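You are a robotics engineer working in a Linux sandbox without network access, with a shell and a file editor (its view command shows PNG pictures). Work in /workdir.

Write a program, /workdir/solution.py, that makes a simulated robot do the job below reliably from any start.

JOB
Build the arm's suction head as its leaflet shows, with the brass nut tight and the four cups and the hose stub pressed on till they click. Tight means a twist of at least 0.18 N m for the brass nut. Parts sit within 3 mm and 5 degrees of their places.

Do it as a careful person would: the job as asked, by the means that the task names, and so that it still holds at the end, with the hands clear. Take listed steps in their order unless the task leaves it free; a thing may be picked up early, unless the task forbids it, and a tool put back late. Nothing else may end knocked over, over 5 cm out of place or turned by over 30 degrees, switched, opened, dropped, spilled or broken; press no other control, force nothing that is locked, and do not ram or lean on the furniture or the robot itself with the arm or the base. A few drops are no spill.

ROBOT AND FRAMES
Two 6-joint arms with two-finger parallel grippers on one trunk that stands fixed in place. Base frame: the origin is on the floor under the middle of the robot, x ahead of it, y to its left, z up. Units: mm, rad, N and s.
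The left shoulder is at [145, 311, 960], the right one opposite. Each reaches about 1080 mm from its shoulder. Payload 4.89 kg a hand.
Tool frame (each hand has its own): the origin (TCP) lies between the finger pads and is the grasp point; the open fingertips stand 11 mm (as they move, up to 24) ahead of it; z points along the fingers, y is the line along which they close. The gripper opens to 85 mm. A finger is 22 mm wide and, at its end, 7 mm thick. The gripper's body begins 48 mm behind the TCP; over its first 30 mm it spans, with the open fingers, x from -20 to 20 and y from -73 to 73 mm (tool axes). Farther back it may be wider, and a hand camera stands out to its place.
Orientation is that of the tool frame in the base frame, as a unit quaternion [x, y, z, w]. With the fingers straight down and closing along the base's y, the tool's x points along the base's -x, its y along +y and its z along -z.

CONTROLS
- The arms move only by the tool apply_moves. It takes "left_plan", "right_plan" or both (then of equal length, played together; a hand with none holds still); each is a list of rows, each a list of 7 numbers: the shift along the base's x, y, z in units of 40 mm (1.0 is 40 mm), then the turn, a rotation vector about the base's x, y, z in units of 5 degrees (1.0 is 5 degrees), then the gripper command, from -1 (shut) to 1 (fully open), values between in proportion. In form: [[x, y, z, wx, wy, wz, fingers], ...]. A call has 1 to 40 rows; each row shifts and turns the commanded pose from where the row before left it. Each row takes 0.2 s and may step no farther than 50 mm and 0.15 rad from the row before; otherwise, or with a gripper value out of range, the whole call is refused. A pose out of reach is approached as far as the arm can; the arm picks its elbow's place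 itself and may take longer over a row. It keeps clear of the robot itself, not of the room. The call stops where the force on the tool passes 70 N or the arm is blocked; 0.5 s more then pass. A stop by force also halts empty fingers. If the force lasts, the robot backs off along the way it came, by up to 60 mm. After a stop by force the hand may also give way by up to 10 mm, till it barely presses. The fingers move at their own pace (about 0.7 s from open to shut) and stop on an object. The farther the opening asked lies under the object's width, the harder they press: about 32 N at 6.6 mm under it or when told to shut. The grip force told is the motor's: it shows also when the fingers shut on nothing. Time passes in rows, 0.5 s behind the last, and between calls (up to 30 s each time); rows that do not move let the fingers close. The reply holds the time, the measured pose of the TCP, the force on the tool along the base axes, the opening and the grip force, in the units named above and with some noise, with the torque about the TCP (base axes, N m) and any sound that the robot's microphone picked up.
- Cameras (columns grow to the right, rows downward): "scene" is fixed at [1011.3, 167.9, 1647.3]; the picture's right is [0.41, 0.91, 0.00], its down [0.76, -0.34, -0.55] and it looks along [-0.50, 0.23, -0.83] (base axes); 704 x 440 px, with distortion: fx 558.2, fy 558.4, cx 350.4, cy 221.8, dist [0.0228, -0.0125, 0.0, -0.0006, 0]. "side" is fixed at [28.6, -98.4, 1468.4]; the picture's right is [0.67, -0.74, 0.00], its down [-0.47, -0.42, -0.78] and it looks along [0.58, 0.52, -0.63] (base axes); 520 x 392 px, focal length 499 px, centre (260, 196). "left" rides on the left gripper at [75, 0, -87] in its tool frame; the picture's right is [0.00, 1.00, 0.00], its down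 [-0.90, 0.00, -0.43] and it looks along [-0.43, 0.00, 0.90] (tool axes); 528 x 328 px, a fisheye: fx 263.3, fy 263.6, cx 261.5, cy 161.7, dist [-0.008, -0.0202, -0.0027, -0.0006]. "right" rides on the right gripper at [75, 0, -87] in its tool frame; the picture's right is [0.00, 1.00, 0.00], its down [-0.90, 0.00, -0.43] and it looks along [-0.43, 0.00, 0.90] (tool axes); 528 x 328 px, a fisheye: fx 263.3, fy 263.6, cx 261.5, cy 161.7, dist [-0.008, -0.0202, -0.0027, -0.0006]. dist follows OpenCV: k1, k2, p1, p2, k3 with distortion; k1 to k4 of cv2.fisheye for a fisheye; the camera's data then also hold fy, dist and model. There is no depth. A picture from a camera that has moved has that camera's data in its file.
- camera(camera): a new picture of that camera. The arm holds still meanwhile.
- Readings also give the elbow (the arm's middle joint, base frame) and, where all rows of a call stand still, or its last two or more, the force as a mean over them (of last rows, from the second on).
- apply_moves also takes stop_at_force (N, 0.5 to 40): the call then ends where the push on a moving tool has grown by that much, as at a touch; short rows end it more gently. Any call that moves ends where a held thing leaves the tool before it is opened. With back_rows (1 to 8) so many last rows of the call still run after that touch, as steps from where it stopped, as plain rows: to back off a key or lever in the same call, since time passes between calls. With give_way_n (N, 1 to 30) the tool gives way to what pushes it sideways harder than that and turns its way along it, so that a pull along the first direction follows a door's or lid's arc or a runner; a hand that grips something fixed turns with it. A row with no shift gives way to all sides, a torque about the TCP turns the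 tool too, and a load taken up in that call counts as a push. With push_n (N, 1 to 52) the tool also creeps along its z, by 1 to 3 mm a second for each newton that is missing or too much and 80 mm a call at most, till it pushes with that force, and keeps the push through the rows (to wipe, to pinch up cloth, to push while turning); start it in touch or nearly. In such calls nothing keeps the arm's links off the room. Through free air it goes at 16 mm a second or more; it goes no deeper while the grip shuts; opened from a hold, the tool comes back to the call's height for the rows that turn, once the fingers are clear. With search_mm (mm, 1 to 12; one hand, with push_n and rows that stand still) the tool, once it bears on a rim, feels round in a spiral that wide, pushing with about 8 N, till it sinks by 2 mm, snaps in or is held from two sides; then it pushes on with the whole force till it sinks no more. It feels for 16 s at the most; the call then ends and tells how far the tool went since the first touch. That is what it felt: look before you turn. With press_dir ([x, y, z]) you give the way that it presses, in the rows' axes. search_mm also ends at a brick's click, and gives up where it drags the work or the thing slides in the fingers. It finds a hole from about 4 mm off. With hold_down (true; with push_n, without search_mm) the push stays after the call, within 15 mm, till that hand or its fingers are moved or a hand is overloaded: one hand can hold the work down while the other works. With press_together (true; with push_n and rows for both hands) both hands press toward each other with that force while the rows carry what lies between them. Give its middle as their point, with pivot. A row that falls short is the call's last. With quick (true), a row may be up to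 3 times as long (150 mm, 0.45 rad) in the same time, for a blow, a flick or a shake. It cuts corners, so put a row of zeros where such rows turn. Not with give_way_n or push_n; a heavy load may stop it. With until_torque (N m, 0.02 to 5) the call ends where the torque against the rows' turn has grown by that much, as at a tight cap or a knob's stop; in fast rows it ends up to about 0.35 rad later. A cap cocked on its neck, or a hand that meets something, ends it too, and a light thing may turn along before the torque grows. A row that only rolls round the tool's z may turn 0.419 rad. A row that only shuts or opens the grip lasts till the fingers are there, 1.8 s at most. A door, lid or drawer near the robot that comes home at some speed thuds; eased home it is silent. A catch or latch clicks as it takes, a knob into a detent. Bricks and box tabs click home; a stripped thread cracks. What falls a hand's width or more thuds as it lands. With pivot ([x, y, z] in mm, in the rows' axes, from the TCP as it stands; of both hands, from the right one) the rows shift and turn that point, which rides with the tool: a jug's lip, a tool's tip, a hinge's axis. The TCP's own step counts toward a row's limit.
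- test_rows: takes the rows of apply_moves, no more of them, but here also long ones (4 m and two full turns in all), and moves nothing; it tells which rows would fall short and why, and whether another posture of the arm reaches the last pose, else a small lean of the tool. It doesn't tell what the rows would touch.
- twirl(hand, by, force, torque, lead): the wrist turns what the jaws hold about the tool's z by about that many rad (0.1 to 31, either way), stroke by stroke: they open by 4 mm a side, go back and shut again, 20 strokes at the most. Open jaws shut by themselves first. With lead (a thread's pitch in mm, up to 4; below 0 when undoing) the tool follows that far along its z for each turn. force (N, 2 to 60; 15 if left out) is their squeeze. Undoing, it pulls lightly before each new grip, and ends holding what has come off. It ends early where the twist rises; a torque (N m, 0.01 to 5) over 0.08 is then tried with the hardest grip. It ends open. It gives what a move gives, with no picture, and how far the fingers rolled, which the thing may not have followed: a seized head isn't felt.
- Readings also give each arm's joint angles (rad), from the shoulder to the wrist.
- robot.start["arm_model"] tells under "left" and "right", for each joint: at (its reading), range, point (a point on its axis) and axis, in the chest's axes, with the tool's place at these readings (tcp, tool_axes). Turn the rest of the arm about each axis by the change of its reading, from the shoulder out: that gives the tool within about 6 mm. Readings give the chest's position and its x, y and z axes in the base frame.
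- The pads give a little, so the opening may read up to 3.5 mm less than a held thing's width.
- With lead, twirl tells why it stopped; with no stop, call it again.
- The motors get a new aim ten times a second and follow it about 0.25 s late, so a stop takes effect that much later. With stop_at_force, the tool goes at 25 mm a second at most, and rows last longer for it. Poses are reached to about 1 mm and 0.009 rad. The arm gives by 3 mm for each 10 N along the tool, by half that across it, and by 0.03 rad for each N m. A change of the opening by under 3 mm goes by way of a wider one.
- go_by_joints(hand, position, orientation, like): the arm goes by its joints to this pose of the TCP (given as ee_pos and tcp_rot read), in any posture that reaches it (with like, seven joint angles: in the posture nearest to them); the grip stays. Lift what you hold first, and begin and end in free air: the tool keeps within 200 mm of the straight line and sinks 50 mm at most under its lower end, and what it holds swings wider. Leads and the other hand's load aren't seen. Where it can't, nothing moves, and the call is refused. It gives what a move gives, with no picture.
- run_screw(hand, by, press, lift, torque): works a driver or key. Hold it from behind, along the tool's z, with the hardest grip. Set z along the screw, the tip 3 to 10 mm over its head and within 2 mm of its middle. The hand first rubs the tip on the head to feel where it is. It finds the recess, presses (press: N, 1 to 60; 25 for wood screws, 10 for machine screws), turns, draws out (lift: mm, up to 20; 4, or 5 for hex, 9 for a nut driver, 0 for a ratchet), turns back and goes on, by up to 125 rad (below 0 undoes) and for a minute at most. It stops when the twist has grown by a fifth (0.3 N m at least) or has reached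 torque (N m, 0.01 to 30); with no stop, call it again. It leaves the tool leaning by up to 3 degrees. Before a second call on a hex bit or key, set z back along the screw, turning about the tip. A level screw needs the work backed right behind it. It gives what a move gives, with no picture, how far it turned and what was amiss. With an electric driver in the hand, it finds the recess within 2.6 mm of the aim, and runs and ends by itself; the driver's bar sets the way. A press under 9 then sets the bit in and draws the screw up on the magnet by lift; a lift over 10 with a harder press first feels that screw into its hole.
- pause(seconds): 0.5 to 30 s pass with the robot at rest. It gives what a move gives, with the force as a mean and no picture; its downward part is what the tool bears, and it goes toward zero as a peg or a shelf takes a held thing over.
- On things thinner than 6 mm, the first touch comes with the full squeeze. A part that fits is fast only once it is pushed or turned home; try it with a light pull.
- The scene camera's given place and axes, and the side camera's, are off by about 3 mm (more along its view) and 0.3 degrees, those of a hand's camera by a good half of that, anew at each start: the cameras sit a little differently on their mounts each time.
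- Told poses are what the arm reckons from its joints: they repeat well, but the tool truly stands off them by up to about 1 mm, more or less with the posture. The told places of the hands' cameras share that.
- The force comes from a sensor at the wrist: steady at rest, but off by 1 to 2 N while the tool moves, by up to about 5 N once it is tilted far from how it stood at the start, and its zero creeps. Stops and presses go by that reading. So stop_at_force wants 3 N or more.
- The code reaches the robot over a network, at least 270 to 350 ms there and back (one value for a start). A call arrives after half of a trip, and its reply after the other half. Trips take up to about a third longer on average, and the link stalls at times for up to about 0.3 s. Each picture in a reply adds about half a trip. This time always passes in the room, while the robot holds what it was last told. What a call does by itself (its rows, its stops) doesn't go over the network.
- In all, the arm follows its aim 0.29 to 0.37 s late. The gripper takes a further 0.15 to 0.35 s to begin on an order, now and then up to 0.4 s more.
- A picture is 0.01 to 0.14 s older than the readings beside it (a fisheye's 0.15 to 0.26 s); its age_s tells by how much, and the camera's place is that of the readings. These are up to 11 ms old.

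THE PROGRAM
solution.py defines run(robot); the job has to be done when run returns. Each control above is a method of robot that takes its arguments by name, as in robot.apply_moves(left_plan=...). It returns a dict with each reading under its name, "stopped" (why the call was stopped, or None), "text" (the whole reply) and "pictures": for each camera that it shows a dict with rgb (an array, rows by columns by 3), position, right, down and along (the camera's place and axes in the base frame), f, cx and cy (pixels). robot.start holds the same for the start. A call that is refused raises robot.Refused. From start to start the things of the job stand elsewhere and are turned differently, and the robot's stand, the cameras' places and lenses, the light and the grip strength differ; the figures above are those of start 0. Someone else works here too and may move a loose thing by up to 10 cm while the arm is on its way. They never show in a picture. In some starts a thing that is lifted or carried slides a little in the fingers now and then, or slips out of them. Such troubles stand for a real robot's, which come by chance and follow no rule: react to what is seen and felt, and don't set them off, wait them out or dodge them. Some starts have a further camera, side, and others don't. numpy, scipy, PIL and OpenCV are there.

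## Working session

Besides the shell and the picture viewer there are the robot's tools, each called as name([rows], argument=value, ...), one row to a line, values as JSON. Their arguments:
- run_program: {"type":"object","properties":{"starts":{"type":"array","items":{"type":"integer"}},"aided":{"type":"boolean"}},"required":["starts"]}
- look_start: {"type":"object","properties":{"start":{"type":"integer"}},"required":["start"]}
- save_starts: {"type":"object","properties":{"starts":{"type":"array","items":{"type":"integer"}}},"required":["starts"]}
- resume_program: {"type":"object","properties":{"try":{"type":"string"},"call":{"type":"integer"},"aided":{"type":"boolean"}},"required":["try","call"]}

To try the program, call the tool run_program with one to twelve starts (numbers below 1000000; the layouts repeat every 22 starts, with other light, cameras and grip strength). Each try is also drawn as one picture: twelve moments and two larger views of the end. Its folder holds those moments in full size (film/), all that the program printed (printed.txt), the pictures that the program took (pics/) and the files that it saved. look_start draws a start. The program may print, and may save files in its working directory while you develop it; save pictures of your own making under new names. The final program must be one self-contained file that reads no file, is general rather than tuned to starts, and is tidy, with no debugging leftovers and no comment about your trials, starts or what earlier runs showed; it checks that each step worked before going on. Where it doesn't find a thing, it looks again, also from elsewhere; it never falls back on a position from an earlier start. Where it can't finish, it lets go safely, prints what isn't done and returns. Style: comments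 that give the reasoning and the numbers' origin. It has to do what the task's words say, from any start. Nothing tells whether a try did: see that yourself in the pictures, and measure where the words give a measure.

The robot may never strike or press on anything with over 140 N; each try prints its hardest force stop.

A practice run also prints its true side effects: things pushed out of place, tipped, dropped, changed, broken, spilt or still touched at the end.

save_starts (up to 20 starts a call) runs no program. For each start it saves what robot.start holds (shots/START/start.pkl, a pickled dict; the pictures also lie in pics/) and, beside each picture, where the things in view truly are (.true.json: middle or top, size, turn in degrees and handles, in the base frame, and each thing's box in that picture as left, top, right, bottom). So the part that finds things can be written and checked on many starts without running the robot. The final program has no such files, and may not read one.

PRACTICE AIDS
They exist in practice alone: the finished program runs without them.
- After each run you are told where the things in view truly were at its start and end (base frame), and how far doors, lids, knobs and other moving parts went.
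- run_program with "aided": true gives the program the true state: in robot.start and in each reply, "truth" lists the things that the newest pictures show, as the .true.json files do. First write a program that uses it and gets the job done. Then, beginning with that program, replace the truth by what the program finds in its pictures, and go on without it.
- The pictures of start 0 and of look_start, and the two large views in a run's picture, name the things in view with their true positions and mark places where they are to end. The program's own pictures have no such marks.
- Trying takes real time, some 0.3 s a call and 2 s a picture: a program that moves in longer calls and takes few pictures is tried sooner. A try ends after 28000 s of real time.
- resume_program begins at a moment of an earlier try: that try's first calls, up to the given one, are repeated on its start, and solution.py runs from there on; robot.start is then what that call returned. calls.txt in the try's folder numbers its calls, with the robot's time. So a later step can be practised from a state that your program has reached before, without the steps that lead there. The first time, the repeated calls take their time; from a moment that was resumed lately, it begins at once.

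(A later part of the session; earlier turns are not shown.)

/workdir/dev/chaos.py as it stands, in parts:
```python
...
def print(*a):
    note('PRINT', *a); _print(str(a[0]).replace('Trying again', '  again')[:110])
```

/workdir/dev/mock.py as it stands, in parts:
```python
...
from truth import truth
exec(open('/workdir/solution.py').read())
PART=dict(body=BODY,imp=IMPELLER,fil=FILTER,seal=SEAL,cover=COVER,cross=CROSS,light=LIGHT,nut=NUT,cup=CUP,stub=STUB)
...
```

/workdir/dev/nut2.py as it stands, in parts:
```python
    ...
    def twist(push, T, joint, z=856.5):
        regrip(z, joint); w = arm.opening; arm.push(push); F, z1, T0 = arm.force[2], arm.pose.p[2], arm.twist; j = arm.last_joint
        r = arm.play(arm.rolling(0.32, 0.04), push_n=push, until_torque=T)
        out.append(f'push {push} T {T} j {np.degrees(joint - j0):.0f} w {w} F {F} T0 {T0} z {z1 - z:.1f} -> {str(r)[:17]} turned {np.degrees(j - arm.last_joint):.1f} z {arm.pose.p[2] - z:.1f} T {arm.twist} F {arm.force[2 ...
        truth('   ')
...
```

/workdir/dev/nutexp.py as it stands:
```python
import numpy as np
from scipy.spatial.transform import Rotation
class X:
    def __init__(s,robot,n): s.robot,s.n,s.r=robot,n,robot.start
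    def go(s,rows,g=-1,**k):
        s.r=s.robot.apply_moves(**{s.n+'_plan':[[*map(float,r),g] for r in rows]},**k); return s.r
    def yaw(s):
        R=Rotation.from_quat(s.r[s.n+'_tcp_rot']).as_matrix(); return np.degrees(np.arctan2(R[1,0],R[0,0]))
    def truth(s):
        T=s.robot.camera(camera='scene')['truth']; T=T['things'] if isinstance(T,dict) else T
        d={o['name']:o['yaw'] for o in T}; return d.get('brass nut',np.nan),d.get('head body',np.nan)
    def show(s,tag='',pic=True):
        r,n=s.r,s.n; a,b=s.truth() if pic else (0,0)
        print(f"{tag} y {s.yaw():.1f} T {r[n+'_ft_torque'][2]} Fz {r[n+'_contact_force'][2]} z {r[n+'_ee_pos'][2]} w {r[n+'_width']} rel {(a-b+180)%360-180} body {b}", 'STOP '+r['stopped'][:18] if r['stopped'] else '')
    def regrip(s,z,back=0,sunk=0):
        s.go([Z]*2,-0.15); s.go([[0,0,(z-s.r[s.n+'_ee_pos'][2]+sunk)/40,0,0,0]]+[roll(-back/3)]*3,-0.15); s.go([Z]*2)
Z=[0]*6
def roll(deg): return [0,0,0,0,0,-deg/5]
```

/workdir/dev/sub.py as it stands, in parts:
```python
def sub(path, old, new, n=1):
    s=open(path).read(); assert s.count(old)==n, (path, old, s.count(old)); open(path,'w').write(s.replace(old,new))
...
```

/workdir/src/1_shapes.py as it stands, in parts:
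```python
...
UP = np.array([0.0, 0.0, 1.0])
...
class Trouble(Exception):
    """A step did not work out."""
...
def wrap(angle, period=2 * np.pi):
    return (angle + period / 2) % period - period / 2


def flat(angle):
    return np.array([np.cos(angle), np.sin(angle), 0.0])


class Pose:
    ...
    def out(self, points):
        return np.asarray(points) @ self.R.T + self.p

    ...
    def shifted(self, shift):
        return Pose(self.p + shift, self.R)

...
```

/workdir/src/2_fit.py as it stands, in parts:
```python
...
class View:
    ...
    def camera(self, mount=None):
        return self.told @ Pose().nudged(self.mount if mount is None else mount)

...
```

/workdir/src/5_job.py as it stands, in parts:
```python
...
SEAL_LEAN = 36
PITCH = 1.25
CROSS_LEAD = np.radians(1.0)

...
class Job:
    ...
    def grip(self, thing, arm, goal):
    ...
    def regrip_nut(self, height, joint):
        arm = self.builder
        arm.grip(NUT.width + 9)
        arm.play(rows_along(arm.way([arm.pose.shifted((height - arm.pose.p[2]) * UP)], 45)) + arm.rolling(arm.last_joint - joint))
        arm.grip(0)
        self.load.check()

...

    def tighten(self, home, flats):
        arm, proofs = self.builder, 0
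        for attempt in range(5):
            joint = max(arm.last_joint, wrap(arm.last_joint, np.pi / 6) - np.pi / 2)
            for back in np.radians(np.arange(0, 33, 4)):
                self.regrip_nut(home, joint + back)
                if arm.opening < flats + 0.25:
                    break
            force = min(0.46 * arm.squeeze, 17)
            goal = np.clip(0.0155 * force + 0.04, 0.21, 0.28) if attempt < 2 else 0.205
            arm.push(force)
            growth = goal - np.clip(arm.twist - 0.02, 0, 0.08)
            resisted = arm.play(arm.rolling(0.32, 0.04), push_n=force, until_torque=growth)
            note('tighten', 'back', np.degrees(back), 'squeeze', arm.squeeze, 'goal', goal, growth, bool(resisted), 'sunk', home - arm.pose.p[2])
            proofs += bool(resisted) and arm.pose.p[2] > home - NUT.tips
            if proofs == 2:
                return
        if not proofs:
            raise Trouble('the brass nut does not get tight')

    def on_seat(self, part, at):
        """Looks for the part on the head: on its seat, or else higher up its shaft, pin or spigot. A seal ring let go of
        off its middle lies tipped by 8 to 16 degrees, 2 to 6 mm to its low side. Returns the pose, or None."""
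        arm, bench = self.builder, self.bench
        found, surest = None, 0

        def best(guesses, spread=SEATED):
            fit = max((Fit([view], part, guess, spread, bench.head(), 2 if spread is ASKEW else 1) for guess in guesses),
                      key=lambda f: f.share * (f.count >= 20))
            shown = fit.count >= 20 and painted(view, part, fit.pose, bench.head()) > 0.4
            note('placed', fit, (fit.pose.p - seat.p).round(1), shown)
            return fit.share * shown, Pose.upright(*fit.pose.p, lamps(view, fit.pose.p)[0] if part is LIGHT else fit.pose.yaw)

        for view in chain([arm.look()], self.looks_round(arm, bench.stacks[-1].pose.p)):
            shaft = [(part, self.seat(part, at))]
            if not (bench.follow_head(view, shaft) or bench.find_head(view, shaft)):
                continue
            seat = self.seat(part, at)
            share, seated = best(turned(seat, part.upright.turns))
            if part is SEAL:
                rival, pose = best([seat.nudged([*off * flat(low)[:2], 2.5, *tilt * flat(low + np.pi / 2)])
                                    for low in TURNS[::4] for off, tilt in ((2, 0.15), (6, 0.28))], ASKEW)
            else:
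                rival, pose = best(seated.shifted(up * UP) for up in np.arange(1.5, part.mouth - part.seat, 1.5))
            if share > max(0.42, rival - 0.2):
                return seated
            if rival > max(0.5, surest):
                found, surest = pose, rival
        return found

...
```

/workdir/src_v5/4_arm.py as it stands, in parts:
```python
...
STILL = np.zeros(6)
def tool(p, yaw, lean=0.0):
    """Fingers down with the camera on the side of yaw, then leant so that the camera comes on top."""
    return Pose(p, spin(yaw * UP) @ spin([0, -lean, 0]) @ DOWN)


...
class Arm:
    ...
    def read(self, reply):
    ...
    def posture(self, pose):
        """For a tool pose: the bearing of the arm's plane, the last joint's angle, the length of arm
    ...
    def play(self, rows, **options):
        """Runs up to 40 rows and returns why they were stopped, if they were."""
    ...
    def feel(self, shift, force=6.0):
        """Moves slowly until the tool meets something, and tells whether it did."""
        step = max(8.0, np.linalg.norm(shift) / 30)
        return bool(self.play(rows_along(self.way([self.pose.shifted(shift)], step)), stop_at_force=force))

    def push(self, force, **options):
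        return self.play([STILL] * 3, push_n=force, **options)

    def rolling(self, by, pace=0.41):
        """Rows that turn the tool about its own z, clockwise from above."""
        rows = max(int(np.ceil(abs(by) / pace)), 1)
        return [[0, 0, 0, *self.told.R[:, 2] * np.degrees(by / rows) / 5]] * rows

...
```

```bash
cd /workdir && python - <<'E'
s=open('/workdir/dev/nutexp.py').read()
s=s.replace('''        s.go([Z]*2,-0.15); s.go([[0,0,(z-s.r[s.n+'_ee_pos'][2]+sunk)/40,0,0,0]]+[roll(-back/3)]*3,-0.15); s.go([Z]*2)''','''        s.go([Z]*2,-0.15); s.go([[0,0,0.3,0,0,0]]+[roll(-back/8)]*8*bool(back)+[Z],-0.15); s.go([[0,0,(z-s.r[s.n+'_ee_pos'][2])/40,0,0,0],Z],-0.15); s.go([Z]*2)''')
open('/workdir/dev/nutexp.py','w').write(s)
E
cat dev/nutexp.py > solution.py; cat >> solution.py <<'E'
def run(robot):
    x=X(robot,'right'); x.show('start')
    x.go([roll(22.5)]*14,push_n=8); x.show()
    x.regrip(856.5,150); x.show('regrip')
    for j in range(8):
        x.go([Z]*3,push_n=19); x.show('push',False)
        for k in range(4):
            x.go([roll(1)]*2,push_n=19); x.show()
        x.regrip(857)
E
```

```text
(no output)
```

resume_program(try="037_start3", call=195, aided=true)

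```text
start 3: the program ran to its end; ended at 533 s after 112 calls; force stops 0; side effects: head nut is still touched; picture: runs/040_start3/film.png
truly, at the start (base frame, mm): head body middle [791.0, -62.0, 787.0], turned 22.0 degrees; impeller middle [734.0, 48.0, 754.0], turned 83.0 degrees; pleated filter middle [800.0, 147.0, 752.0], turned 30.0 degrees; seal ring middle [568.0, 85.0, 744.0], turned -131.0 degrees; filter cover middle [520.0, -15.0, 754.0], turned 86.0 degrees; nozzle cross middle [676.0, 222.0, 750.0], turned -158.0 degrees; light ring middle [994.0, -4.0, 745.0], turned -126.0 degrees; brass nut middle [770.0, -222.0, 747.0], turned -127.0 degrees; suction cup middle [663.0, 20.0, 754.0], turned 147.0 degrees; suction cup middle [626.0, 130.0, 754.0], turned -70.0 degrees; suction cup middle [647.0, -188.0, 754.0], turned 29.0 degrees; suction cup middle [943.0, -87.0, 754.0], turned 150.0 degrees; hose stub middle [884.0, -134.0, 764.0], turned -24.0 degrees; yellow heat sink middle [891.0, -258.0, 748.0], turned -45.0 degrees; blue driver module middle [932.0, -299.0, 751.0], turned -45.0 degrees; red heat sink middle [942.0, -207.0, 748.0], turned -45.0 degrees
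truly, at the end (base frame, mm): head body middle [791.0, -65.0, 787.0], turned 16.0 degrees; seal ring middle [778.0, -68.0, 774.0], turned 132.0 degrees; filter cover middle [777.0, -68.0, 792.0], turned 81.0 degrees; nozzle cross middle [778.0, -69.0, 816.0], turned -170.0 degrees; light ring middle [778.0, -69.0, 819.0], turned -50.0 degrees; brass nut middle [778.0, -68.0, 833.0], turned -133.0 degrees; suction cup middle [663.0, 20.0, 754.0], turned 147.0 degrees; suction cup middle [626.0, 130.0, 754.0], turned -70.0 degrees; suction cup middle [647.0, -188.0, 754.0], turned 29.0 degrees; suction cup middle [943.0, -87.0, 754.0], turned 150.0 degrees; hose stub middle [834.0, -52.0, 774.0], turned 44.0 degrees; red heat sink middle [942.0, -207.0, 748.0], turned -45.0 degrees; yellow heat sink middle [891.0, -258.0, 748.0], turned -45.0 degrees; purple heat sink middle [993.0, -156.0, 748.0], turned -45.0 degrees; blue heat sink middle [1044.0, -105.0, 748.0], turned -45.0 degrees; purple driver module middle [983.0, -248.0, 751.0], turned -45.0 degrees
4.0 body 22.0 
regrip y -159.8 T 0.03 Fz 0.5 z 856.3 w 28.8 rel -114.0 body 22.0 
push y -160.0 T -0.01 Fz 15.5 z 854.8 w 28.0 rel 0 body 0 
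 y -161.4 T 0.04 Fz 17.4 z 854.6 w 28.0 rel -109.0 body 22.0 
 y -163.6 T 0.04 Fz 17.5 z 853.7 w 28.0 rel -111.0 body 22.0 
 y -165.6 T 0.04 Fz 19.4 z 853.3 w 28.0 rel -113.0 body 22.0 
 y -167.5 T 0.06 Fz 19.9 z 852.8 w 28.0 rel -114.0 body 22.0 
push y -167.5 T 0.01 Fz 18.0 z 856.9 w 28.0 rel 0 body 0 
 y -169.4 T 0.04 Fz 18.8 z 856.2 w 28.0 rel -116.0 body 22.0 
 y -171.4 T 0.05 Fz 17.7 z 856.0 w 28.0 rel -118.0 body 22.0 
 y -173.3 T 0.06 Fz 18.4 z 854.9 w 28.0 rel -120.0 body 22.0 
 y -175.3 T 0.14 Fz 17.8 z 854.7 w 28.0 rel -122.0 body 22.0 
push y -175.4 T 0.03 Fz 18.9 z 856.2 w 28.0 rel 0 body 0 
 y -177.3 T 0.2 Fz 18.0 z 855.3 w 28.0 rel -123.0 body 22.0 
 y -179.3 T 0.19 Fz 18.4 z 854.8 w 28.5 rel -124.0 body 22.0 
 y 178.9 T 0.24 Fz 17.7 z 854.4 w 28.5 rel -125.0 body 22.0 
 y 176.9 T 0.26 Fz 19.4 z 854.1 w 28.5 rel -127.0 body 22.0 
push y 176.6 T 0.17 Fz 18.8 z 856.6 w 28.5 rel 0 body 0 
 y 174.8 T 0.23 Fz 18.8 z 856.4 w 28.5 rel -129.0 body 22.0 
 y 172.7 T 0.24 Fz 18.4 z 855.5 w 28.5 rel -131.0 body 22.0 
 y 170.9 T 0.27 Fz 18.0 z 855.4 w 28.5 rel -133.0 body 22.0 
 y 169.1 T 0.25 Fz 18.2 z 855.0 w 28.5 rel -134.0 body 22.0 
push y 168.7 T 0.18 Fz 18.0 z 857.1 w 28.5 rel 0 body 0 
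 y 167.0 T 0.26 Fz 17.6 z 856.4 w 28.5 rel -135.0 body 21.0 
 y 164.9 T 0.26 Fz 19.0 z 856.1 w 28.5 rel -137.0 body 21.0 
 y 163.0 T 0.29 Fz 19.1 z 855.7 w 28.5 rel -139.0 body 21.0 
 y 160.9 T 0.31 Fz 18.0 z 855.5 w 28.5 rel -141.0 body 21.0 
push y 160.7 T 0.18 Fz 18.0 z 857.2 w 28.5 rel 0 body 0 
 y 158.7 T 0.27 Fz 17.9 z 856.7 w 28.5 rel -141.0 body 19.0 
 y 157.0 T 0.28 Fz 17.7 z 856.2 w 28.5 rel -143.0 body 19.0 
 y 154.9 T 0.33 Fz 19.3 z 855.7 w 28.5 rel -144.0 body 19.0 
 y 153.1 T 0.3 Fz 17.5 z 855.3 w 28.5 rel -145.0 body 18.0 
push y 152.8 T 0.23 Fz 19.4 z 857.5 w 28.5 rel 0 body 0 
 y 150.9 T 0.38 Fz 18.0 z 857.2 w 28.5 rel -145.0 body 16.0 
 y 148.9 T 0.24 Fz 19.1 z 856.7 w 28.5 rel -147.0 body 16.0 
 y 146.8 T 0.3 Fz 17.9 z 855.7 w 28.8 rel -147.0 body 16.0 
 y 145.0 T 0.31 Fz 16.1 z 855.0 w 28.8 rel -148.0 body 16.0 
push y 144.4 T 0.08 Fz 18.3 z 857.3 w 28.8 rel 0 body 0 
 y 142.9 T 0.23 Fz 16.4 z 856.1 w 28.8 rel -148.0 body 16.0 
 y 140.8 T 0.2 Fz 16.8 z 855.2 w 28.8 rel -149.0 body 16.0 
 y 138.8 T 0.15 Fz 16.9 z 854.3 w 28.8 rel -149.0 body 16.0 
 y 136.6 T 0.14 Fz 16.7 z 853.1 w 28.8 rel -149.0 body 16.0
```

```bash
cd /workdir && cat > dev/nutexp2.py <<'E'
def hold(robot,head,bearing,lean=68,force=22):
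    robot.start.setdefault('arm_model',{'left':{'point':[[60,420,-30]]}})
    h=Arm(robot,'left'); h.asked=0
    pose=tool((0,0,0),np.radians(bearing)+np.pi,np.radians(lean))
    tip=np.array(head)+38*flat(np.radians(bearing))+11*UP
    pose=pose.shifted(tip-pose.out([-11,0,24]))
    back=flat(np.radians(bearing))
    h.go(pose.shifted(130*back+200*UP),pose.shifted(60*back+25*UP),pose.shifted(10*UP),step=30)
    print('touch',h.feel(-20*UP,8),h.pose.p-pose.p,h.force)
    for _ in range(3): h.play([[0,0,-max(force-h.force[2],0)*0.1/40,0,0,0],STILL]); print(h.force)
    return h
E
python dev/build.py src/1_shapes.py src/2_fit.py src/3_find.py src/4_arm.py dev/nutexp.py dev/nutexp2.py; cat >> solution.py <<'E'
def run(robot):
    print(robot.start.keys())
    x=X(robot,'right'); x.show('start')
    x.go([roll(22.5)]*14,push_n=8); x.show()
    x.regrip(855.5,150); x.show('regrip')
    robot.start.update(x.r)
    hold(robot,[778,-66,740],185)
    x.regrip(855.5,0); x.show('regrip')
    for k in range(22):
        x.go([roll(1.25)]*2); x.show()
    for k in range(16):
        x.go([roll(-2)]*2); x.show()
    for k in range(10):
        x.go([roll(2)]*2); x.show()
E
```

```text
(no output)
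```

resume_program(try="037_start3", call=195, aided=true)

```text
start 3: the program crashed; ended at 416 s after 9 calls; force stops 0; side effects: head nut is still touched; picture: runs/041_start3/film.png
truly, at the start (base frame, mm): head body middle [791.0, -62.0, 787.0], turned 22.0 degrees; impeller middle [734.0, 48.0, 754.0], turned 83.0 degrees; pleated filter middle [800.0, 147.0, 752.0], turned 30.0 degrees; seal ring middle [568.0, 85.0, 744.0], turned -131.0 degrees; filter cover middle [520.0, -15.0, 754.0], turned 86.0 degrees; nozzle cross middle [676.0, 222.0, 750.0], turned -158.0 degrees; light ring middle [994.0, -4.0, 745.0], turned -126.0 degrees; brass nut middle [770.0, -222.0, 747.0], turned -127.0 degrees; suction cup middle [663.0, 20.0, 754.0], turned 147.0 degrees; suction cup middle [626.0, 130.0, 754.0], turned -70.0 degrees; suction cup middle [647.0, -188.0, 754.0], turned 29.0 degrees; suction cup middle [943.0, -87.0, 754.0], turned 150.0 degrees; hose stub middle [884.0, -134.0, 764.0], turned -24.0 degrees; yellow heat sink middle [891.0, -258.0, 748.0], turned -45.0 degrees; blue driver module middle [932.0, -299.0, 751.0], turned -45.0 degrees; red heat sink middle [942.0, -207.0, 748.0], turned -45.0 degrees
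truly, at the end (base frame, mm): head body middle [790.0, -61.0, 787.0], turned 23.0 degrees; seal ring middle [778.0, -66.0, 774.0], turned 142.0 degrees; filter cover middle [777.0, -66.0, 792.0], turned 94.0 degrees; nozzle cross middle [778.0, -67.0, 816.0], turned -157.0 degrees; light ring middle [778.0, -67.0, 819.0], turned -36.0 degrees; brass nut middle [778.0, -66.0, 833.0], turned -91.0 degrees; suction cup middle [663.0, 20.0, 754.0], turned 147.0 degrees; suction cup middle [626.0, 130.0, 754.0], turned -70.0 degrees; suction cup middle [647.0, -188.0, 754.0], turned 29.0 degrees; suction cup middle [943.0, -87.0, 754.0], turned 150.0 degrees; hose stub middle [831.0, -44.0, 775.0], turned 51.0 degrees; red heat sink middle [942.0, -207.0, 748.0], turned -45.0 degrees; yellow heat sink middle [891.0, -258.0, 748.0], turned -45.0 degrees; purple heat sink middle [993.0, -156.0, 748.0], turned -45.0 degrees; blue heat sink middle [1044.0, -105.0, 748.0], turned -45.0 degrees; purple driver module middle [983.0, -248.0, 751.0], turned -45.0 degrees
dict_keys(['stopped', 'text', 't', 'left_ee_pos', 'left_tcp_rot', 'left_contact_force', 'left_mean force', 'left_ft_torque', 'left_width', 'left_finger_force', 'left_joint angles', 'left_elbow', 'right_ee_pos', 'right_tcp_rot', 'right_contact_force', 'right_mean force', 'right_ft_torque', 'right_width', 'right_finger_force', 'right_joint angles', 'right_elbow', "right joints allow a turn about the tool's z of", 'chest position', 'chest axes', 'truth', 'pictures', 'arm_model'])
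start y 5.3 T 0.01 Fz -0.4 z 855.7 w 28.8 rel -159.0 body 22.0 
 y 50.6 T 0.03 Fz 8.3 z 854.3 w 28.8 rel -114.0 body 22.0 
regrip y -159.8 T 0.04 Fz 0.3 z 855.2 w 28.8 rel -114.0 body 23.0 
Traceback (most recent call last):
  File "solution.py", line 931, in run
    hold(robot,[778,-66,740],185)
    ~~~~^^^^^^^^^^^^^^^^^^^^^^^^^
  File "solution.py", line 921, in hold
    h.go(pose.shifted(130*back+200*UP),pose.shifted(60*back+25*UP),pose.shifted(10*UP),step=30)
    ~~~~^^^^^^^^^^^^^^^^^^^^^^^^^^^^^^^^^^^^^^^^^^^^^^^^^^^^^^^^^^^^^^^^^^^^^^^^^^^^^^^^^^^^^^^
  File "solution.py", line 871, in go
    raise Trouble(f'the {self.name} arm falls short')
<run_path>.Trouble: the left arm falls short
```

```bash
cd /workdir && tail -3 runs/041_start3/calls.txt; python - <<'E'
s=open('/workdir/solution.py').read()
s=s.replace("    h.go(pose.shifted(130*back+200*UP),pose.shifted(60*back+25*UP),pose.shifted(10*UP),step=30)","""    print(h.pose.p,h.posture(h.pose)[:3],h.posture(pose)[:3])
    for g in (tool(pose.p+200*back+250*UP,np.radians(bearing)+np.pi+0.0,0.3),pose.shifted(130*back+200*UP),pose.shifted(60*back+25*UP),pose.shifted(10*UP)):
        try: h.go(g,step=30)
        except Trouble as t: print(t,h.reply['text']); raise""").replace("    print(robot.start.keys())\n","")
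open('/workdir/solution.py','w').write(s)
E
```

```text
202 409.2 s apply_moves
203 409.5 s camera
204 415.5 s apply_moves
```

View /workdir/runs/041_start3/film.png

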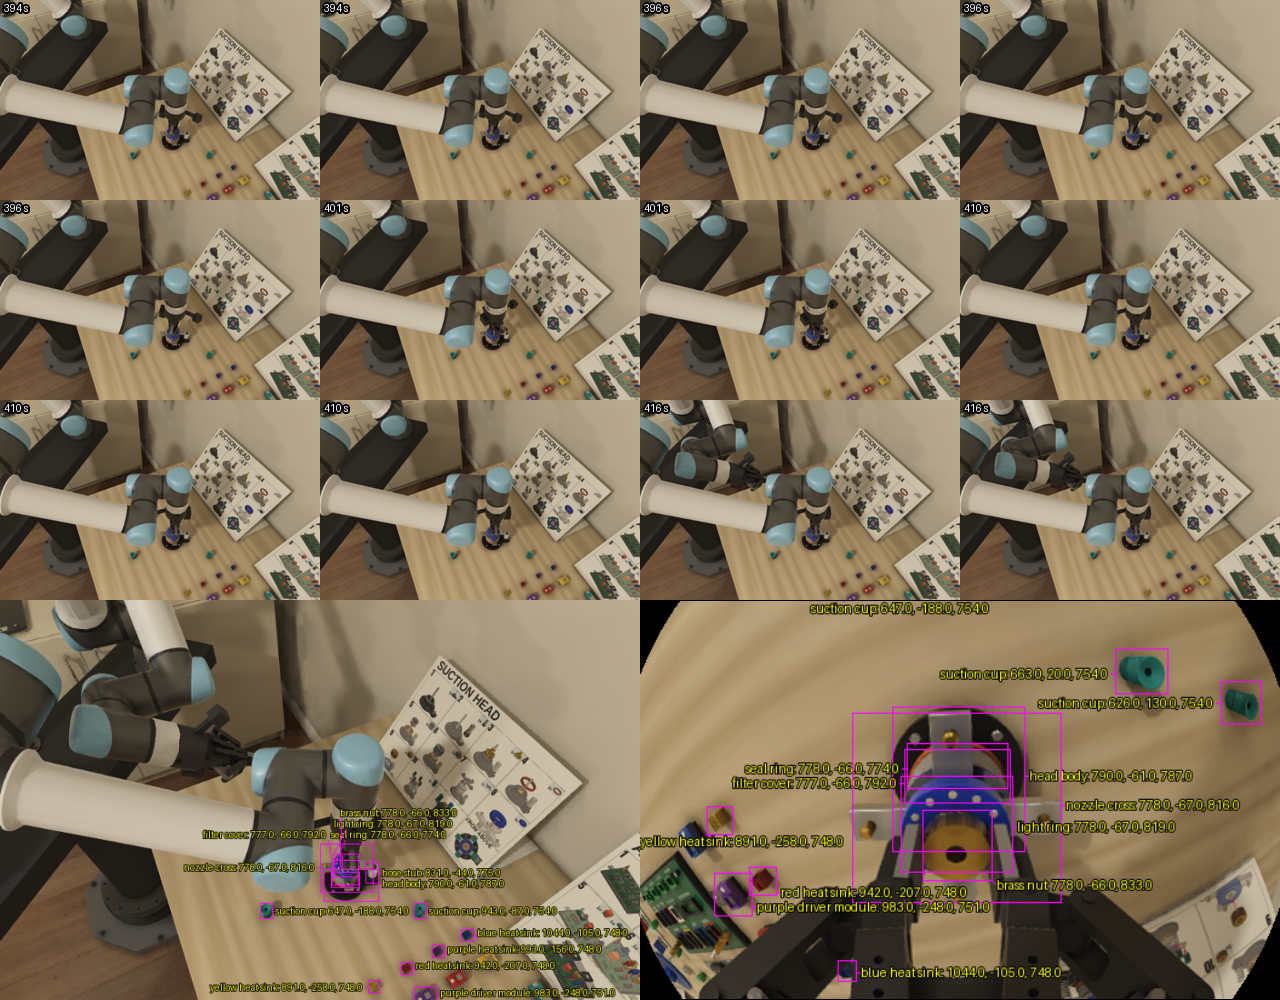

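```bash
cd /workdir && python - <<'E'
s=open('/workdir/solution.py').read()
s=s.replace("(tool(pose.p+200*back+250*UP,np.radians(bearing)+np.pi+0.0,0.3),pose.shifted(130*back+200*UP),pose.shifted(60*back+25*UP),pose.shifted(10*UP))","(pose.shifted([-200,300,200]),pose.shifted([-200,200,50]),pose.shifted(100*back+40*UP),pose.shifted(30*back+25*UP),pose.shifted(10*UP))")
s=s.replace("x.regrip(855.5,150)","x.regrip(855.5,150); x.regrip(855.5,120)").replace("740],185)","740],178)")
open('/workdir/solution.py','w').write(s)
E
```

```text
(no output)
```

resume_program(try="037_start3", call=195, aided=true)

```text
start 3: the program crashed; ended at 431 s after 16 calls; force stops 0; side effects: head nut is still touched; picture: runs/042_start3/film.png
truly, at the start (base frame, mm): head body middle [791.0, -62.0, 787.0], turned 22.0 degrees; impeller middle [734.0, 48.0, 754.0], turned 83.0 degrees; pleated filter middle [800.0, 147.0, 752.0], turned 30.0 degrees; seal ring middle [568.0, 85.0, 744.0], turned -131.0 degrees; filter cover middle [520.0, -15.0, 754.0], turned 86.0 degrees; nozzle cross middle [676.0, 222.0, 750.0], turned -158.0 degrees; light ring middle [994.0, -4.0, 745.0], turned -126.0 degrees; brass nut middle [770.0, -222.0, 747.0], turned -127.0 degrees; suction cup middle [663.0, 20.0, 754.0], turned 147.0 degrees; suction cup middle [626.0, 130.0, 754.0], turned -70.0 degrees; suction cup middle [647.0, -188.0, 754.0], turned 29.0 degrees; suction cup middle [943.0, -87.0, 754.0], turned 150.0 degrees; hose stub middle [884.0, -134.0, 764.0], turned -24.0 degrees; yellow heat sink middle [891.0, -258.0, 748.0], turned -45.0 degrees; blue driver module middle [932.0, -299.0, 751.0], turned -45.0 degrees; red heat sink middle [942.0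, -207.0, 748.0], turned -45.0 degrees
truly, at the end (base frame, mm): head body middle [790.0, -61.0, 787.0], turned 22.0 degrees; seal ring middle [778.0, -66.0, 774.0], turned 141.0 degrees; filter cover middle [777.0, -66.0, 792.0], turned 94.0 degrees; nozzle cross middle [778.0, -67.0, 816.0], turned -157.0 degrees; light ring middle [778.0, -67.0, 819.0], turned -36.0 degrees; brass nut middle [778.0, -66.0, 833.0], turned -91.0 degrees; suction cup middle [663.0, 20.0, 754.0], turned 147.0 degrees; suction cup middle [626.0, 130.0, 754.0], turned -70.0 degrees; suction cup middle [647.0, -188.0, 754.0], turned 29.0 degrees; suction cup middle [943.0, -87.0, 754.0], turned 150.0 degrees; hose stub middle [831.0, -44.0, 774.0], turned 51.0 degrees; red heat sink middle [942.0, -207.0, 748.0], turned -45.0 degrees; yellow heat sink middle [891.0, -258.0, 748.0], turned -45.0 degrees; purple heat sink middle [993.0, -156.0, 748.0], turned -45.0 degrees; blue heat sink middle [1044.0, -105.0, 748.0], turned -45.0 degrees; purple driver module middle [983.0, -248.0, 751.0], turned -45.0 degrees
start y 5.3 T 0.01 Fz -0.4 z 855.7 w 28.8 rel -159.0 body 22.0 
 y 50.6 T 0.04 Fz 8.4 z 854.3 w 28.8 rel -114.0 body 22.0 
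regrip y -39.8 T 0.01 Fz 0.5 z 855.7 w 28.8 rel -113.0 body 22.0 
[ 379.5  480.4 1060.1] (np.float64(0.6126914212084924), np.float64(-0.0014359600206823439), np.float64(422.44811995775456)) (np.float64(-0.6189010301929243), np.float64(-2.8988979354188635), np.float64(198.11296728305945))
the left arm was stopped in row 3 (left hand): the arm was blocked; the commanded pose is now the measured one t: 430.4
left_ee_pos: [643.1, -61.5, 807.2]
left_tcp_rot: [0.828, -0.017, 0.56, 0.012]
left_contact_force: [-1.6, 1.0, 2.8]
left_ft_torque: [0.0, 0.3, -0.05]
left_width: 0.0
left_finger_force: 35.7
left_joint angles: [0.693, 1.065, 0.0, 1.655, 3.822, 2.169, -2.864]
left_elbow: [341.9, 177.0, 1165.9]
right_ee_pos: [777.2, -66.7, 855.7]
right_tcp_rot: [0.94, -0.34, 0.008, -0.004]
right_contact_force: [-0.7, -0.2, -0.4]
right_ft_torque: [0.03, 0.0, 0.01]
right_width: 28.5
right_finger_force: 43.7
right_joint angles: [0.29, 0.85, 0.0, 1.098, 1.967, 1.573, -2.157]
right_elbow: [364.1, -321.8, 1239.9]
left joints allow a turn about the tool's z of: [0.175, -5.934]
the left forearm leant on something, up to 27 N
chest position: [-0.1, 0.1, 959.9]
chest axes: [[1.0, 0.0, 0.0001], [0.0, 1.0, 0.0], [-0.0001, 0.0, 1.0]]
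stops so far: 1
stopped in row 3 (left hand): the arm was blocked; the commanded pose is now the measured one
Traceback (most recent call last):
  File "solution.py", line 933, in run
    hold(robot,[778,-66,740],178)
    ~~~~^^^^^^^^^^^^^^^^^^^^^^^^^
  File "solution.py", line 923, in hold
    try: h.go(g,step=30)
         ~~~~^^^^^^^^^^^
  File "solution.py", line 868, in go
    raise Trouble(f'the {self.name} arm was {stopped}')
<run_path>.Trouble: the left arm was stopped in row 3 (left hand): the arm was blocked; the commanded pose is now the measured one
```

```bash
cd /workdir && cat dev/nutexp.py > solution.py; cat >> solution.py <<'E'
def run(robot):
    x=X(robot,'right'); x.show('start')
    x.go([roll(22.5)]*14,push_n=8); x.show()
    x.regrip(856.5,150); x.regrip(856.5,114); x.show('regrip')
    for F,n in ((3,9),(6,6),(9,6),(12,6),(15,6)):
        x.go([Z]*3,push_n=F); x.show(f'push {F}',False)
        for k in range(n):
            x.go([roll(1.25)]*2,push_n=F); x.show()
        x.regrip(856.5)
    for F,n in ((15,4),(15,4),(15,4)):
        x.go([Z]*3,push_n=F); x.show(f'push {F}',False)
        for k in range(n):
            x.go([roll(-1.25)]*2,push_n=F); x.show()
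        x.regrip(856.5)
E
```

```text
(no output)
```

resume_program(try="037_start3", call=195, aided=true)

```text
start 3: the program ran to its end; ended at 564 s after 142 calls; force stops 0; side effects: head nut is still touched; picture: runs/043_start3/film.png
truly, at the start (base frame, mm): head body middle [791.0, -62.0, 787.0], turned 22.0 degrees; impeller middle [734.0, 48.0, 754.0], turned 83.0 degrees; pleated filter middle [800.0, 147.0, 752.0], turned 30.0 degrees; seal ring middle [568.0, 85.0, 744.0], turned -131.0 degrees; filter cover middle [520.0, -15.0, 754.0], turned 86.0 degrees; nozzle cross middle [676.0, 222.0, 750.0], turned -158.0 degrees; light ring middle [994.0, -4.0, 745.0], turned -126.0 degrees; brass nut middle [770.0, -222.0, 747.0], turned -127.0 degrees; suction cup middle [663.0, 20.0, 754.0], turned 147.0 degrees; suction cup middle [626.0, 130.0, 754.0], turned -70.0 degrees; suction cup middle [647.0, -188.0, 754.0], turned 29.0 degrees; suction cup middle [943.0, -87.0, 754.0], turned 150.0 degrees; hose stub middle [884.0, -134.0, 764.0], turned -24.0 degrees; yellow heat sink middle [891.0, -258.0, 748.0], turned -45.0 degrees; blue driver module middle [932.0, -299.0, 751.0], turned -45.0 degrees; red heat sink middle [942.0, -207.0, 748.0], turned -45.0 degrees
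truly, at the end (base frame, mm): head body middle [791.0, -71.0, 787.0], turned -28.0 degrees; seal ring middle [779.0, -64.0, 774.0], turned 90.0 degrees; filter cover middle [778.0, -64.0, 792.0], turned 41.0 degrees; nozzle cross middle [779.0, -65.0, 816.0], turned 150.0 degrees; light ring middle [778.0, -64.0, 819.0], turned -89.0 degrees; brass nut middle [779.0, -64.0, 833.0], turned -145.0 degrees; suction cup middle [663.0, 20.0, 754.0], turned 147.0 degrees; suction cup middle [626.0, 130.0, 754.0], turned -70.0 degrees; suction cup middle [647.0, -188.0, 754.0], turned 29.0 degrees; suction cup middle [943.0, -87.0, 754.0], turned 150.0 degrees; hose stub middle [830.0, -92.0, 775.0], turned 0.0 degrees; red heat sink middle [942.0, -207.0, 748.0], turned -45.0 degrees; yellow heat sink middle [891.0, -258.0, 748.0], turned -45.0 degrees; purple heat sink middle [993.0, -156.0, 748.0], turned -45.0 degrees; blue heat sink middle [1044.0, -105.0, 748.0], turned -45.0 degrees; purple driver module middle [983.0, -248.0, 751.0], turned -45.0 degrees
l -125.0 body 7.0 
 y -75.3 T 0.16 Fz 5.3 z 856.4 w 28.0 rel -125.0 body 5.0 
 y -77.9 T 0.14 Fz 4.8 z 856.4 w 28.0 rel -126.0 body 3.0 
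 y -80.0 T 0.16 Fz 4.8 z 856.4 w 28.0 rel -126.0 body 1.0 
 y -82.8 T 0.15 Fz 5.6 z 856.4 w 28.0 rel -125.0 body -2.0 
push 9 y -82.9 T 0.02 Fz 10.9 z 856.8 w 28.0 rel 0 body 0 
 y -85.3 T 0.18 Fz 9.1 z 856.7 w 28.0 rel -126.0 body -4.0 
 y -87.7 T 0.17 Fz 8.0 z 856.7 w 28.0 rel -126.0 body -6.0 
 y -90.3 T 0.19 Fz 9.8 z 856.6 w 28.0 rel -127.0 body -7.0 
 y -92.8 T 0.17 Fz 8.2 z 856.6 w 28.0 rel -128.0 body -9.0 
 y -95.3 T 0.21 Fz 8.4 z 856.5 w 28.0 rel -128.0 body -11.0 
 y -97.8 T 0.22 Fz 8.3 z 856.4 w 28.0 rel -129.0 body -13.0 
push 12 y -97.9 T 0.04 Fz 13.0 z 857.7 w 28.0 rel 0 body 0 
 y -100.4 T 0.23 Fz 9.8 z 857.6 w 28.0 rel -129.0 body -15.0 
 y -102.8 T 0.22 Fz 11.7 z 857.5 w 28.0 rel -129.0 body -17.0 
 y -105.3 T 0.23 Fz 11.5 z 857.3 w 28.0 rel -131.0 body -18.0 
 y -107.7 T 0.26 Fz 12.6 z 857.3 w 28.0 rel -132.0 body -19.0 
 y -110.1 T 0.24 Fz 11.7 z 857.2 w 28.0 rel -132.0 body -21.0 
 y -112.4 T 0.24 Fz 11.8 z 857.2 w 28.0 rel -133.0 body -23.0 
push 15 y -113.1 T 0.07 Fz 15.6 z 856.9 w 28.0 rel 0 body 0 
 y -115.0 T 0.27 Fz 13.5 z 856.6 w 28.5 rel -133.0 body -25.0 
 y -117.6 T 0.29 Fz 15.7 z 856.6 w 28.5 rel -135.0 body -25.0 
 y -120.0 T 0.25 Fz 15.8 z 856.4 w 28.5 rel -136.0 body -27.0 
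 y -122.5 T 0.37 Fz 16.4 z 856.4 w 28.5 rel -137.0 body -28.0 
 y -125.0 T 0.2 Fz 13.7 z 856.3 w 28.5 rel -137.0 body -30.0 
 y -127.7 T 0.3 Fz 15.2 z 856.2 w 28.5 rel -138.0 body -32.0 
push 15 y -127.8 T 0.1 Fz 16.8 z 856.4 w 28.5 rel 0 body 0 
 y -126.0 T -0.05 Fz 14.7 z 856.0 w 28.0 rel -138.0 body -32.0 
 y -123.5 T -0.2 Fz 13.5 z 855.6 w 28.0 rel -137.0 body -32.0 
 y -121.0 T -0.2 Fz 15.1 z 855.3 w 28.0 rel -137.0 body -31.0 
 y -118.7 T -0.21 Fz 15.8 z 855.3 w 28.0 rel -134.0 body -31.0 
push 15 y -118.0 T -0.06 Fz 16.5 z 856.6 w 28.0 rel 0 body 0 
 y -116.2 T -0.16 Fz 14.1 z 856.4 w 28.0 rel -134.0 body -29.0 
 y -113.8 T -0.16 Fz 15.6 z 856.4 w 28.0 rel -132.0 body -29.0 
 y -111.0 T -0.18 Fz 15.8 z 856.3 w 28.5 rel -129.0 body -29.0 
 y -108.5 T -0.17 Fz 15.7 z 856.1 w 28.5 rel -127.0 body -29.0 
push 15 y -108.4 T -0.03 Fz 16.2 z 856.6 w 28.0 rel 0 body 0 
 y -106.1 T -0.16 Fz 17.0 z 856.5 w 28.0 rel -124.0 body -29.0 
 y -103.4 T -0.17 Fz 14.1 z 856.4 w 28.5 rel -121.0 body -29.0 
 y -101.0 T -0.15 Fz 14.2 z 856.2 w 28.0 rel -119.0 body -29.0 
 y -98.8 T -0.15 Fz 14.2 z 856.1 w 28.5 rel -117.0 body -29.0
```

```bash
cd /workdir && head -18 runs/043_start3/printed.txt
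```

```text
start y 5.3 T 0.01 Fz -0.4 z 855.7 w 28.8 rel -159.0 body 22.0 
 y 50.6 T 0.04 Fz 8.4 z 854.3 w 28.8 rel -114.0 body 22.0 
regrip y -45.5 T 0.01 Fz 0.1 z 856.8 w 28.0 rel -113.0 body 22.0 
push 3 y -45.5 T 0.02 Fz 3.5 z 856.8 w 28.0 rel 0 body 0 
 y -48.0 T 0.04 Fz 3.8 z 856.8 w 28.0 rel -116.0 body 22.0 
 y -50.6 T 0.04 Fz 3.4 z 856.7 w 28.0 rel -118.0 body 22.0 
 y -53.1 T 0.04 Fz 4.1 z 856.7 w 28.0 rel -121.0 body 22.0 
 y -55.5 T 0.13 Fz 3.6 z 856.7 w 28.0 rel -123.0 body 22.0 
 y -57.8 T 0.14 Fz 4.9 z 856.7 w 28.0 rel -123.0 body 20.0 
 y -60.4 T 0.16 Fz 2.7 z 856.7 w 28.0 rel -124.0 body 18.0 
 y -62.9 T 0.15 Fz 2.9 z 856.7 w 28.0 rel -124.0 body 16.0 
 y -65.3 T 0.15 Fz 2.4 z 856.7 w 28.0 rel -125.0 body 14.0 
 y -67.8 T 0.17 Fz 3.8 z 856.7 w 28.0 rel -124.0 body 11.0 
push 6 y -68.0 T 0.02 Fz 6.8 z 856.5 w 28.0 rel 0 body 0 
 y -70.4 T 0.18 Fz 5.3 z 856.4 w 28.0 rel -124.0 body 9.0 
 y -72.8 T 0.17 Fz 6.6 z 856.4 w 28.0 rel -125.0 body 7.0 
 y -75.3 T 0.16 Fz 5.3 z 856.4 w 28.0 rel -125.0 body 5.0 
 y -77.9 T 0.14 Fz 4.8 z 856.4 w 28.0 rel -126.0 body 3.0 
```

```bash
cd /workdir && cat >> dev/nutexp.py <<'E'
def flats(x,z,back=0):
    x.regrip(z,back)
    for _ in range(8):
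        if x.r[x.n+'_width']<28.2: break
        x.go([Z]*2,-0.15); x.go([roll(-4),Z],-0.15); x.go([Z]*2)
E
cat dev/nutexp.py > solution.py; cat >> solution.py <<'E'
def run(robot):
    x=X(robot,'left'); x.show('start')
    flats(x,856.5,120); x.show('regrip')
    for F,n in ((3,5),(6,4),(8,4),(10,4),(10,4),(12,4),(12,4),(14,3),(14,3)):
        x.go([Z]*3,push_n=F); x.show(f'push {F}',False)
        for k in range(n):
            x.go([roll(1.25)]*2,push_n=F); x.show(pic=k==n-1)
        flats(x,857.5)
E
```

```text
(no output)
```

resume_program(try="037_start10", call=235, aided=true)

```text
start 10: the program ran to its end; ended at 661 s after 128 calls; force stops 0; side effects: head nut is still touched; picture: runs/044_start10/film.png
truly, at the start (base frame, mm): head body middle [606.0, 471.0, 787.0], turned 87.0 degrees; impeller middle [479.0, 602.0, 754.0], turned -57.0 degrees; pleated filter middle [831.0, 601.0, 752.0], turned 130.0 degrees; seal ring middle [370.0, 399.0, 744.0], turned -7.0 degrees; filter cover middle [744.0, 367.0, 754.0], turned -126.0 degrees; nozzle cross middle [474.0, 460.0, 750.0], turned 94.0 degrees; light ring middle [750.0, 597.0, 745.0], turned -125.0 degrees; brass nut middle [858.0, 665.0, 747.0], turned -8.0 degrees; suction cup middle [546.0, 361.0, 754.0], turned -148.0 degrees; suction cup middle [774.0, 478.0, 754.0], turned 173.0 degrees; suction cup middle [421.0, 330.0, 754.0], turned -110.0 degrees; suction cup middle [579.0, 616.0, 754.0], turned 128.0 degrees; hose stub middle [818.0, 387.0, 764.0], turned 86.0 degrees
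truly, at the end (base frame, mm): head body middle [620.0, 463.0, 787.0], turned 2.0 degrees; impeller middle [606.0, 463.0, 764.0], turned -104.0 degrees; pleated filter middle [607.0, 463.0, 790.0], turned 50.0 degrees; seal ring middle [607.0, 463.0, 774.0], turned -112.0 degrees; filter cover middle [607.0, 463.0, 792.0], turned 134.0 degrees; nozzle cross middle [606.0, 463.0, 816.0], turned -1.0 degrees; light ring middle [606.0, 463.0, 819.0], turned 179.0 degrees; brass nut middle [606.0, 463.0, 833.0], turned -70.0 degrees; suction cup middle [546.0, 361.0, 754.0], turned -148.0 degrees; suction cup middle [774.0, 478.0, 754.0], turned 173.0 degrees; suction cup middle [421.0, 330.0, 754.0], turned -110.0 degrees; suction cup middle [579.0, 616.0, 754.0], turned 128.0 degrees; hose stub middle [664.0, 464.0, 774.0], turned -9.0 degrees; suction head leaflet middle [615.0, 792.0, 873.0], turned 0.0 degrees; red heat sink middle [912.0, 470.0, 748.0], turned 0.0 degrees; yellow heat sink middle [912.0, 398.0, 748.0], turned 0.0 degrees
p y -70.1 T 0.03 Fz 0.6 z 856.4 w 28.0 rel -64.0 body 39.0 
push 3 y -70.1 T 0.02 Fz 3.2 z 856.4 w 28.0 rel 0 body 0 
 y -72.6 T 0.14 Fz 3.1 z 856.3 w 28.0 rel 0 body 0 
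 y -75.0 T 0.15 Fz 4.0 z 856.3 w 28.0 rel 0 body 0 
 y -77.5 T 0.14 Fz 3.1 z 856.3 w 28.0 rel 0 body 0 
 y -80.0 T 0.13 Fz 3.7 z 856.2 w 28.0 rel 0 body 0 
 y -82.6 T 0.09 Fz 0.9 z 856.2 w 28.0 rel -64.0 body 28.0 
push 6 y -82.6 T 0.03 Fz 6.6 z 858.0 w 28.0 rel 0 body 0 
 y -84.9 T 0.16 Fz 7.3 z 857.9 w 28.0 rel 0 body 0 
 y -87.4 T 0.17 Fz 5.6 z 857.7 w 28.0 rel 0 body 0 
 y -90.0 T 0.06 Fz 5.2 z 857.6 w 28.5 rel 0 body 0 
 y -92.5 T 0.13 Fz 5.6 z 857.5 w 28.5 rel -65.0 body 20.0 
push 8 y -92.5 T 0.07 Fz 9.8 z 858.2 w 28.0 rel 0 body 0 
 y -94.6 T 0.15 Fz 7.0 z 858.1 w 28.5 rel 0 body 0 
 y -97.3 T 0.17 Fz 6.5 z 857.7 w 28.5 rel 0 body 0 
 y -100.0 T 0.19 Fz 7.0 z 857.4 w 28.5 rel 0 body 0 
 y -102.5 T 0.13 Fz 6.3 z 857.0 w 28.5 rel -67.0 body 13.0 
push 10 y -98.9 T 0.02 Fz 9.4 z 856.6 w 28.0 rel 0 body 0 
 y -101.0 T 0.17 Fz 9.0 z 855.9 w 28.0 rel 0 body 0 
 y -103.2 T 0.18 Fz 7.3 z 855.5 w 28.5 rel 0 body 0 
 y -106.0 T 0.2 Fz 9.2 z 855.2 w 28.5 rel 0 body 0 
 y -108.2 T 0.17 Fz 8.9 z 854.7 w 28.5 rel -68.0 body 9.0 
push 10 y -104.7 T 0.09 Fz 7.7 z 856.3 w 28.0 rel 0 body 0 
 y -106.8 T 0.2 Fz 9.4 z 855.9 w 28.5 rel 0 body 0 
 y -109.2 T 0.18 Fz 7.1 z 855.5 w 28.5 rel 0 body 0 
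 y -111.9 T 0.17 Fz 8.9 z 854.8 w 28.5 rel 0 body 0 
 y -114.7 T 0.15 Fz 9.3 z 853.8 w 28.8 rel -69.0 body 6.0 
push 12 y -107.0 T -0.05 Fz 9.8 z 855.4 w 28.0 rel 0 body 0 
 y -109.0 T 0.13 Fz 11.1 z 854.6 w 28.0 rel 0 body 0 
 y -111.1 T 0.19 Fz 9.8 z 853.8 w 28.5 rel 0 body 0 
 y -113.9 T 0.17 Fz 10.2 z 853.0 w 28.5 rel 0 body 0 
 y -116.2 T 0.14 Fz 9.8 z 851.7 w 28.5 rel -70.0 body 5.0 
push 12 y -109.0 T -0.07 Fz 8.0 z 854.7 w 28.0 rel 0 body 0 
 y -111.1 T 0.12 Fz 10.4 z 854.2 w 28.0 rel 0 body 0 
 y -113.3 T 0.21 Fz 9.5 z 853.9 w 28.5 rel 0 body 0 
 y -116.0 T 0.18 Fz 9.5 z 852.6 w 28.5 rel 0 body 0 
 y -118.3 T 0.15 Fz 9.7 z 851.2 w 28.8 rel -71.0 body 4.0 
push 14 y -110.9 T -0.07 Fz 8.9 z 854.1 w 28.0 rel 0 body 0 
 y -113.1 T 0.16 Fz 11.8 z 853.2 w 28.0 rel 0 body 0 
 y -115.4 T 0.18 Fz 8.8 z 850.9 w 28.5 rel 0 body 0 
 y -118.0 T 0.13 Fz 9.3 z 849.5 w 28.5 rel -71.0 body 3.0 
push 14 y -114.2 T 0.12 Fz 9.9 z 854.3 w 28.0 rel 0 body 0 
 y -116.2 T 0.16 Fz 10.0 z 852.6 w 28.5 rel 0 body 0 
 y -119.0 T 0.1 Fz 8.9 z 849.6 w 28.5 rel 0 body 0 
 y -121.4 T 0.16 Fz 10.6 z 848.5 w 28.5 rel -72.0 body 2.0
```

```bash
cd /workdir && python - <<'E'
exec(open('/workdir/dev/sub.py').read())
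s=open(J).read()
a=s.index("    def tighten(self, home, flats):"); b=s.index("    def on_seat(")
s=s[:a]+'''    def grip_flats(self, home, flats):
        """Grips the nut square on two of its twelve flats: there the fingers close farthest and hold the most twist."""
        arm = self.builder
        joint = max(arm.last_joint, wrap(arm.last_joint, np.pi / 6) - np.pi / 2)
        for back in np.radians(np.arange(0, 33, 4)):
            self.regrip_nut(home, joint + back)
            if arm.opening < flats + 0.25:
                return

    def tighten(self, home, flats):
        """Short slow turns, pressing the head to the bench with as much as the grip can bear. The twist is read after
        each turn, when the peak has passed."""
        arm, twists = self.builder, []
        for _ in range(10):
            self.grip_flats(home, flats)
            force = min(0.46 * arm.squeeze, 17)
            arm.push(force)
            for _ in range(4):
                arm.play(arm.rolling(0.044, 0.022), push_n=force)
                if arm.pose.p[2] < home - 4.5:
                    break
                twists.append(arm.twist)
            note('tighten', arm.squeeze, twists[-4:], 'sunk', home - arm.pose.p[2])
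            if np.sum(np.array(twists) >= TIGHT + 0.06) >= 3:
                return
        if np.sum(np.array(twists) >= TIGHT) < 3:
            raise Trouble('the brass nut does not get tight')

'''+s[b:]
s=s.replace("PITCH = 1.25\n","PITCH, TIGHT = 1.25, 0.18\n")
open(J,'w').write(s)
E
cat > dev/nutexp3.py <<'E'
import types
def note(*a):
    x=XX[0]; x.r=JOB[0].builder.reply
    T=x.robot.camera(camera='scene')['truth']; T=T['things'] if isinstance(T,dict) else T
    d={o['name']:o['yaw'] for o in T}; b=d.get('head body',np.nan)
    print(*[round(v,1) if isinstance(v,float) else v for v in a],'nut',wrap(d.get('brass nut',np.nan)-b,360),'cross',wrap(d.get('nozzle cross',np.nan)-b,90),'body',b)
XX,JOB=[],[]
def run(robot):
    job=Job(robot); JOB.append(job)
    job.builder=min((job.builder,job.helper),key=lambda a:a.pose.p[2]); arm=job.builder; arm.asked=0
    XX.append(X(robot,arm.name)); job.load=types.SimpleNamespace(check=lambda:None); note('start')
    job.tighten(856.0,arm.opening if arm.opening<28.2 else 28.0); arm.grip(37); print(arm.reply['t'])
E
python dev/build.py src/1_shapes.py src/2_fit.py src/3_find.py src/4_arm.py src/5_job.py dev/nutexp.py dev/nutexp3.py; for r in 1 19 20 14; do grep "until_torque': 0.08" runs/037_start$r/log.txt | tail -1 | cut -c1-20; done
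```

```text
#200 t=396 r n=15 {'
#200 t=401 r n=15 {'
#168 t=348 r n=15 {'
#270 t=580 r n=15 {'
```

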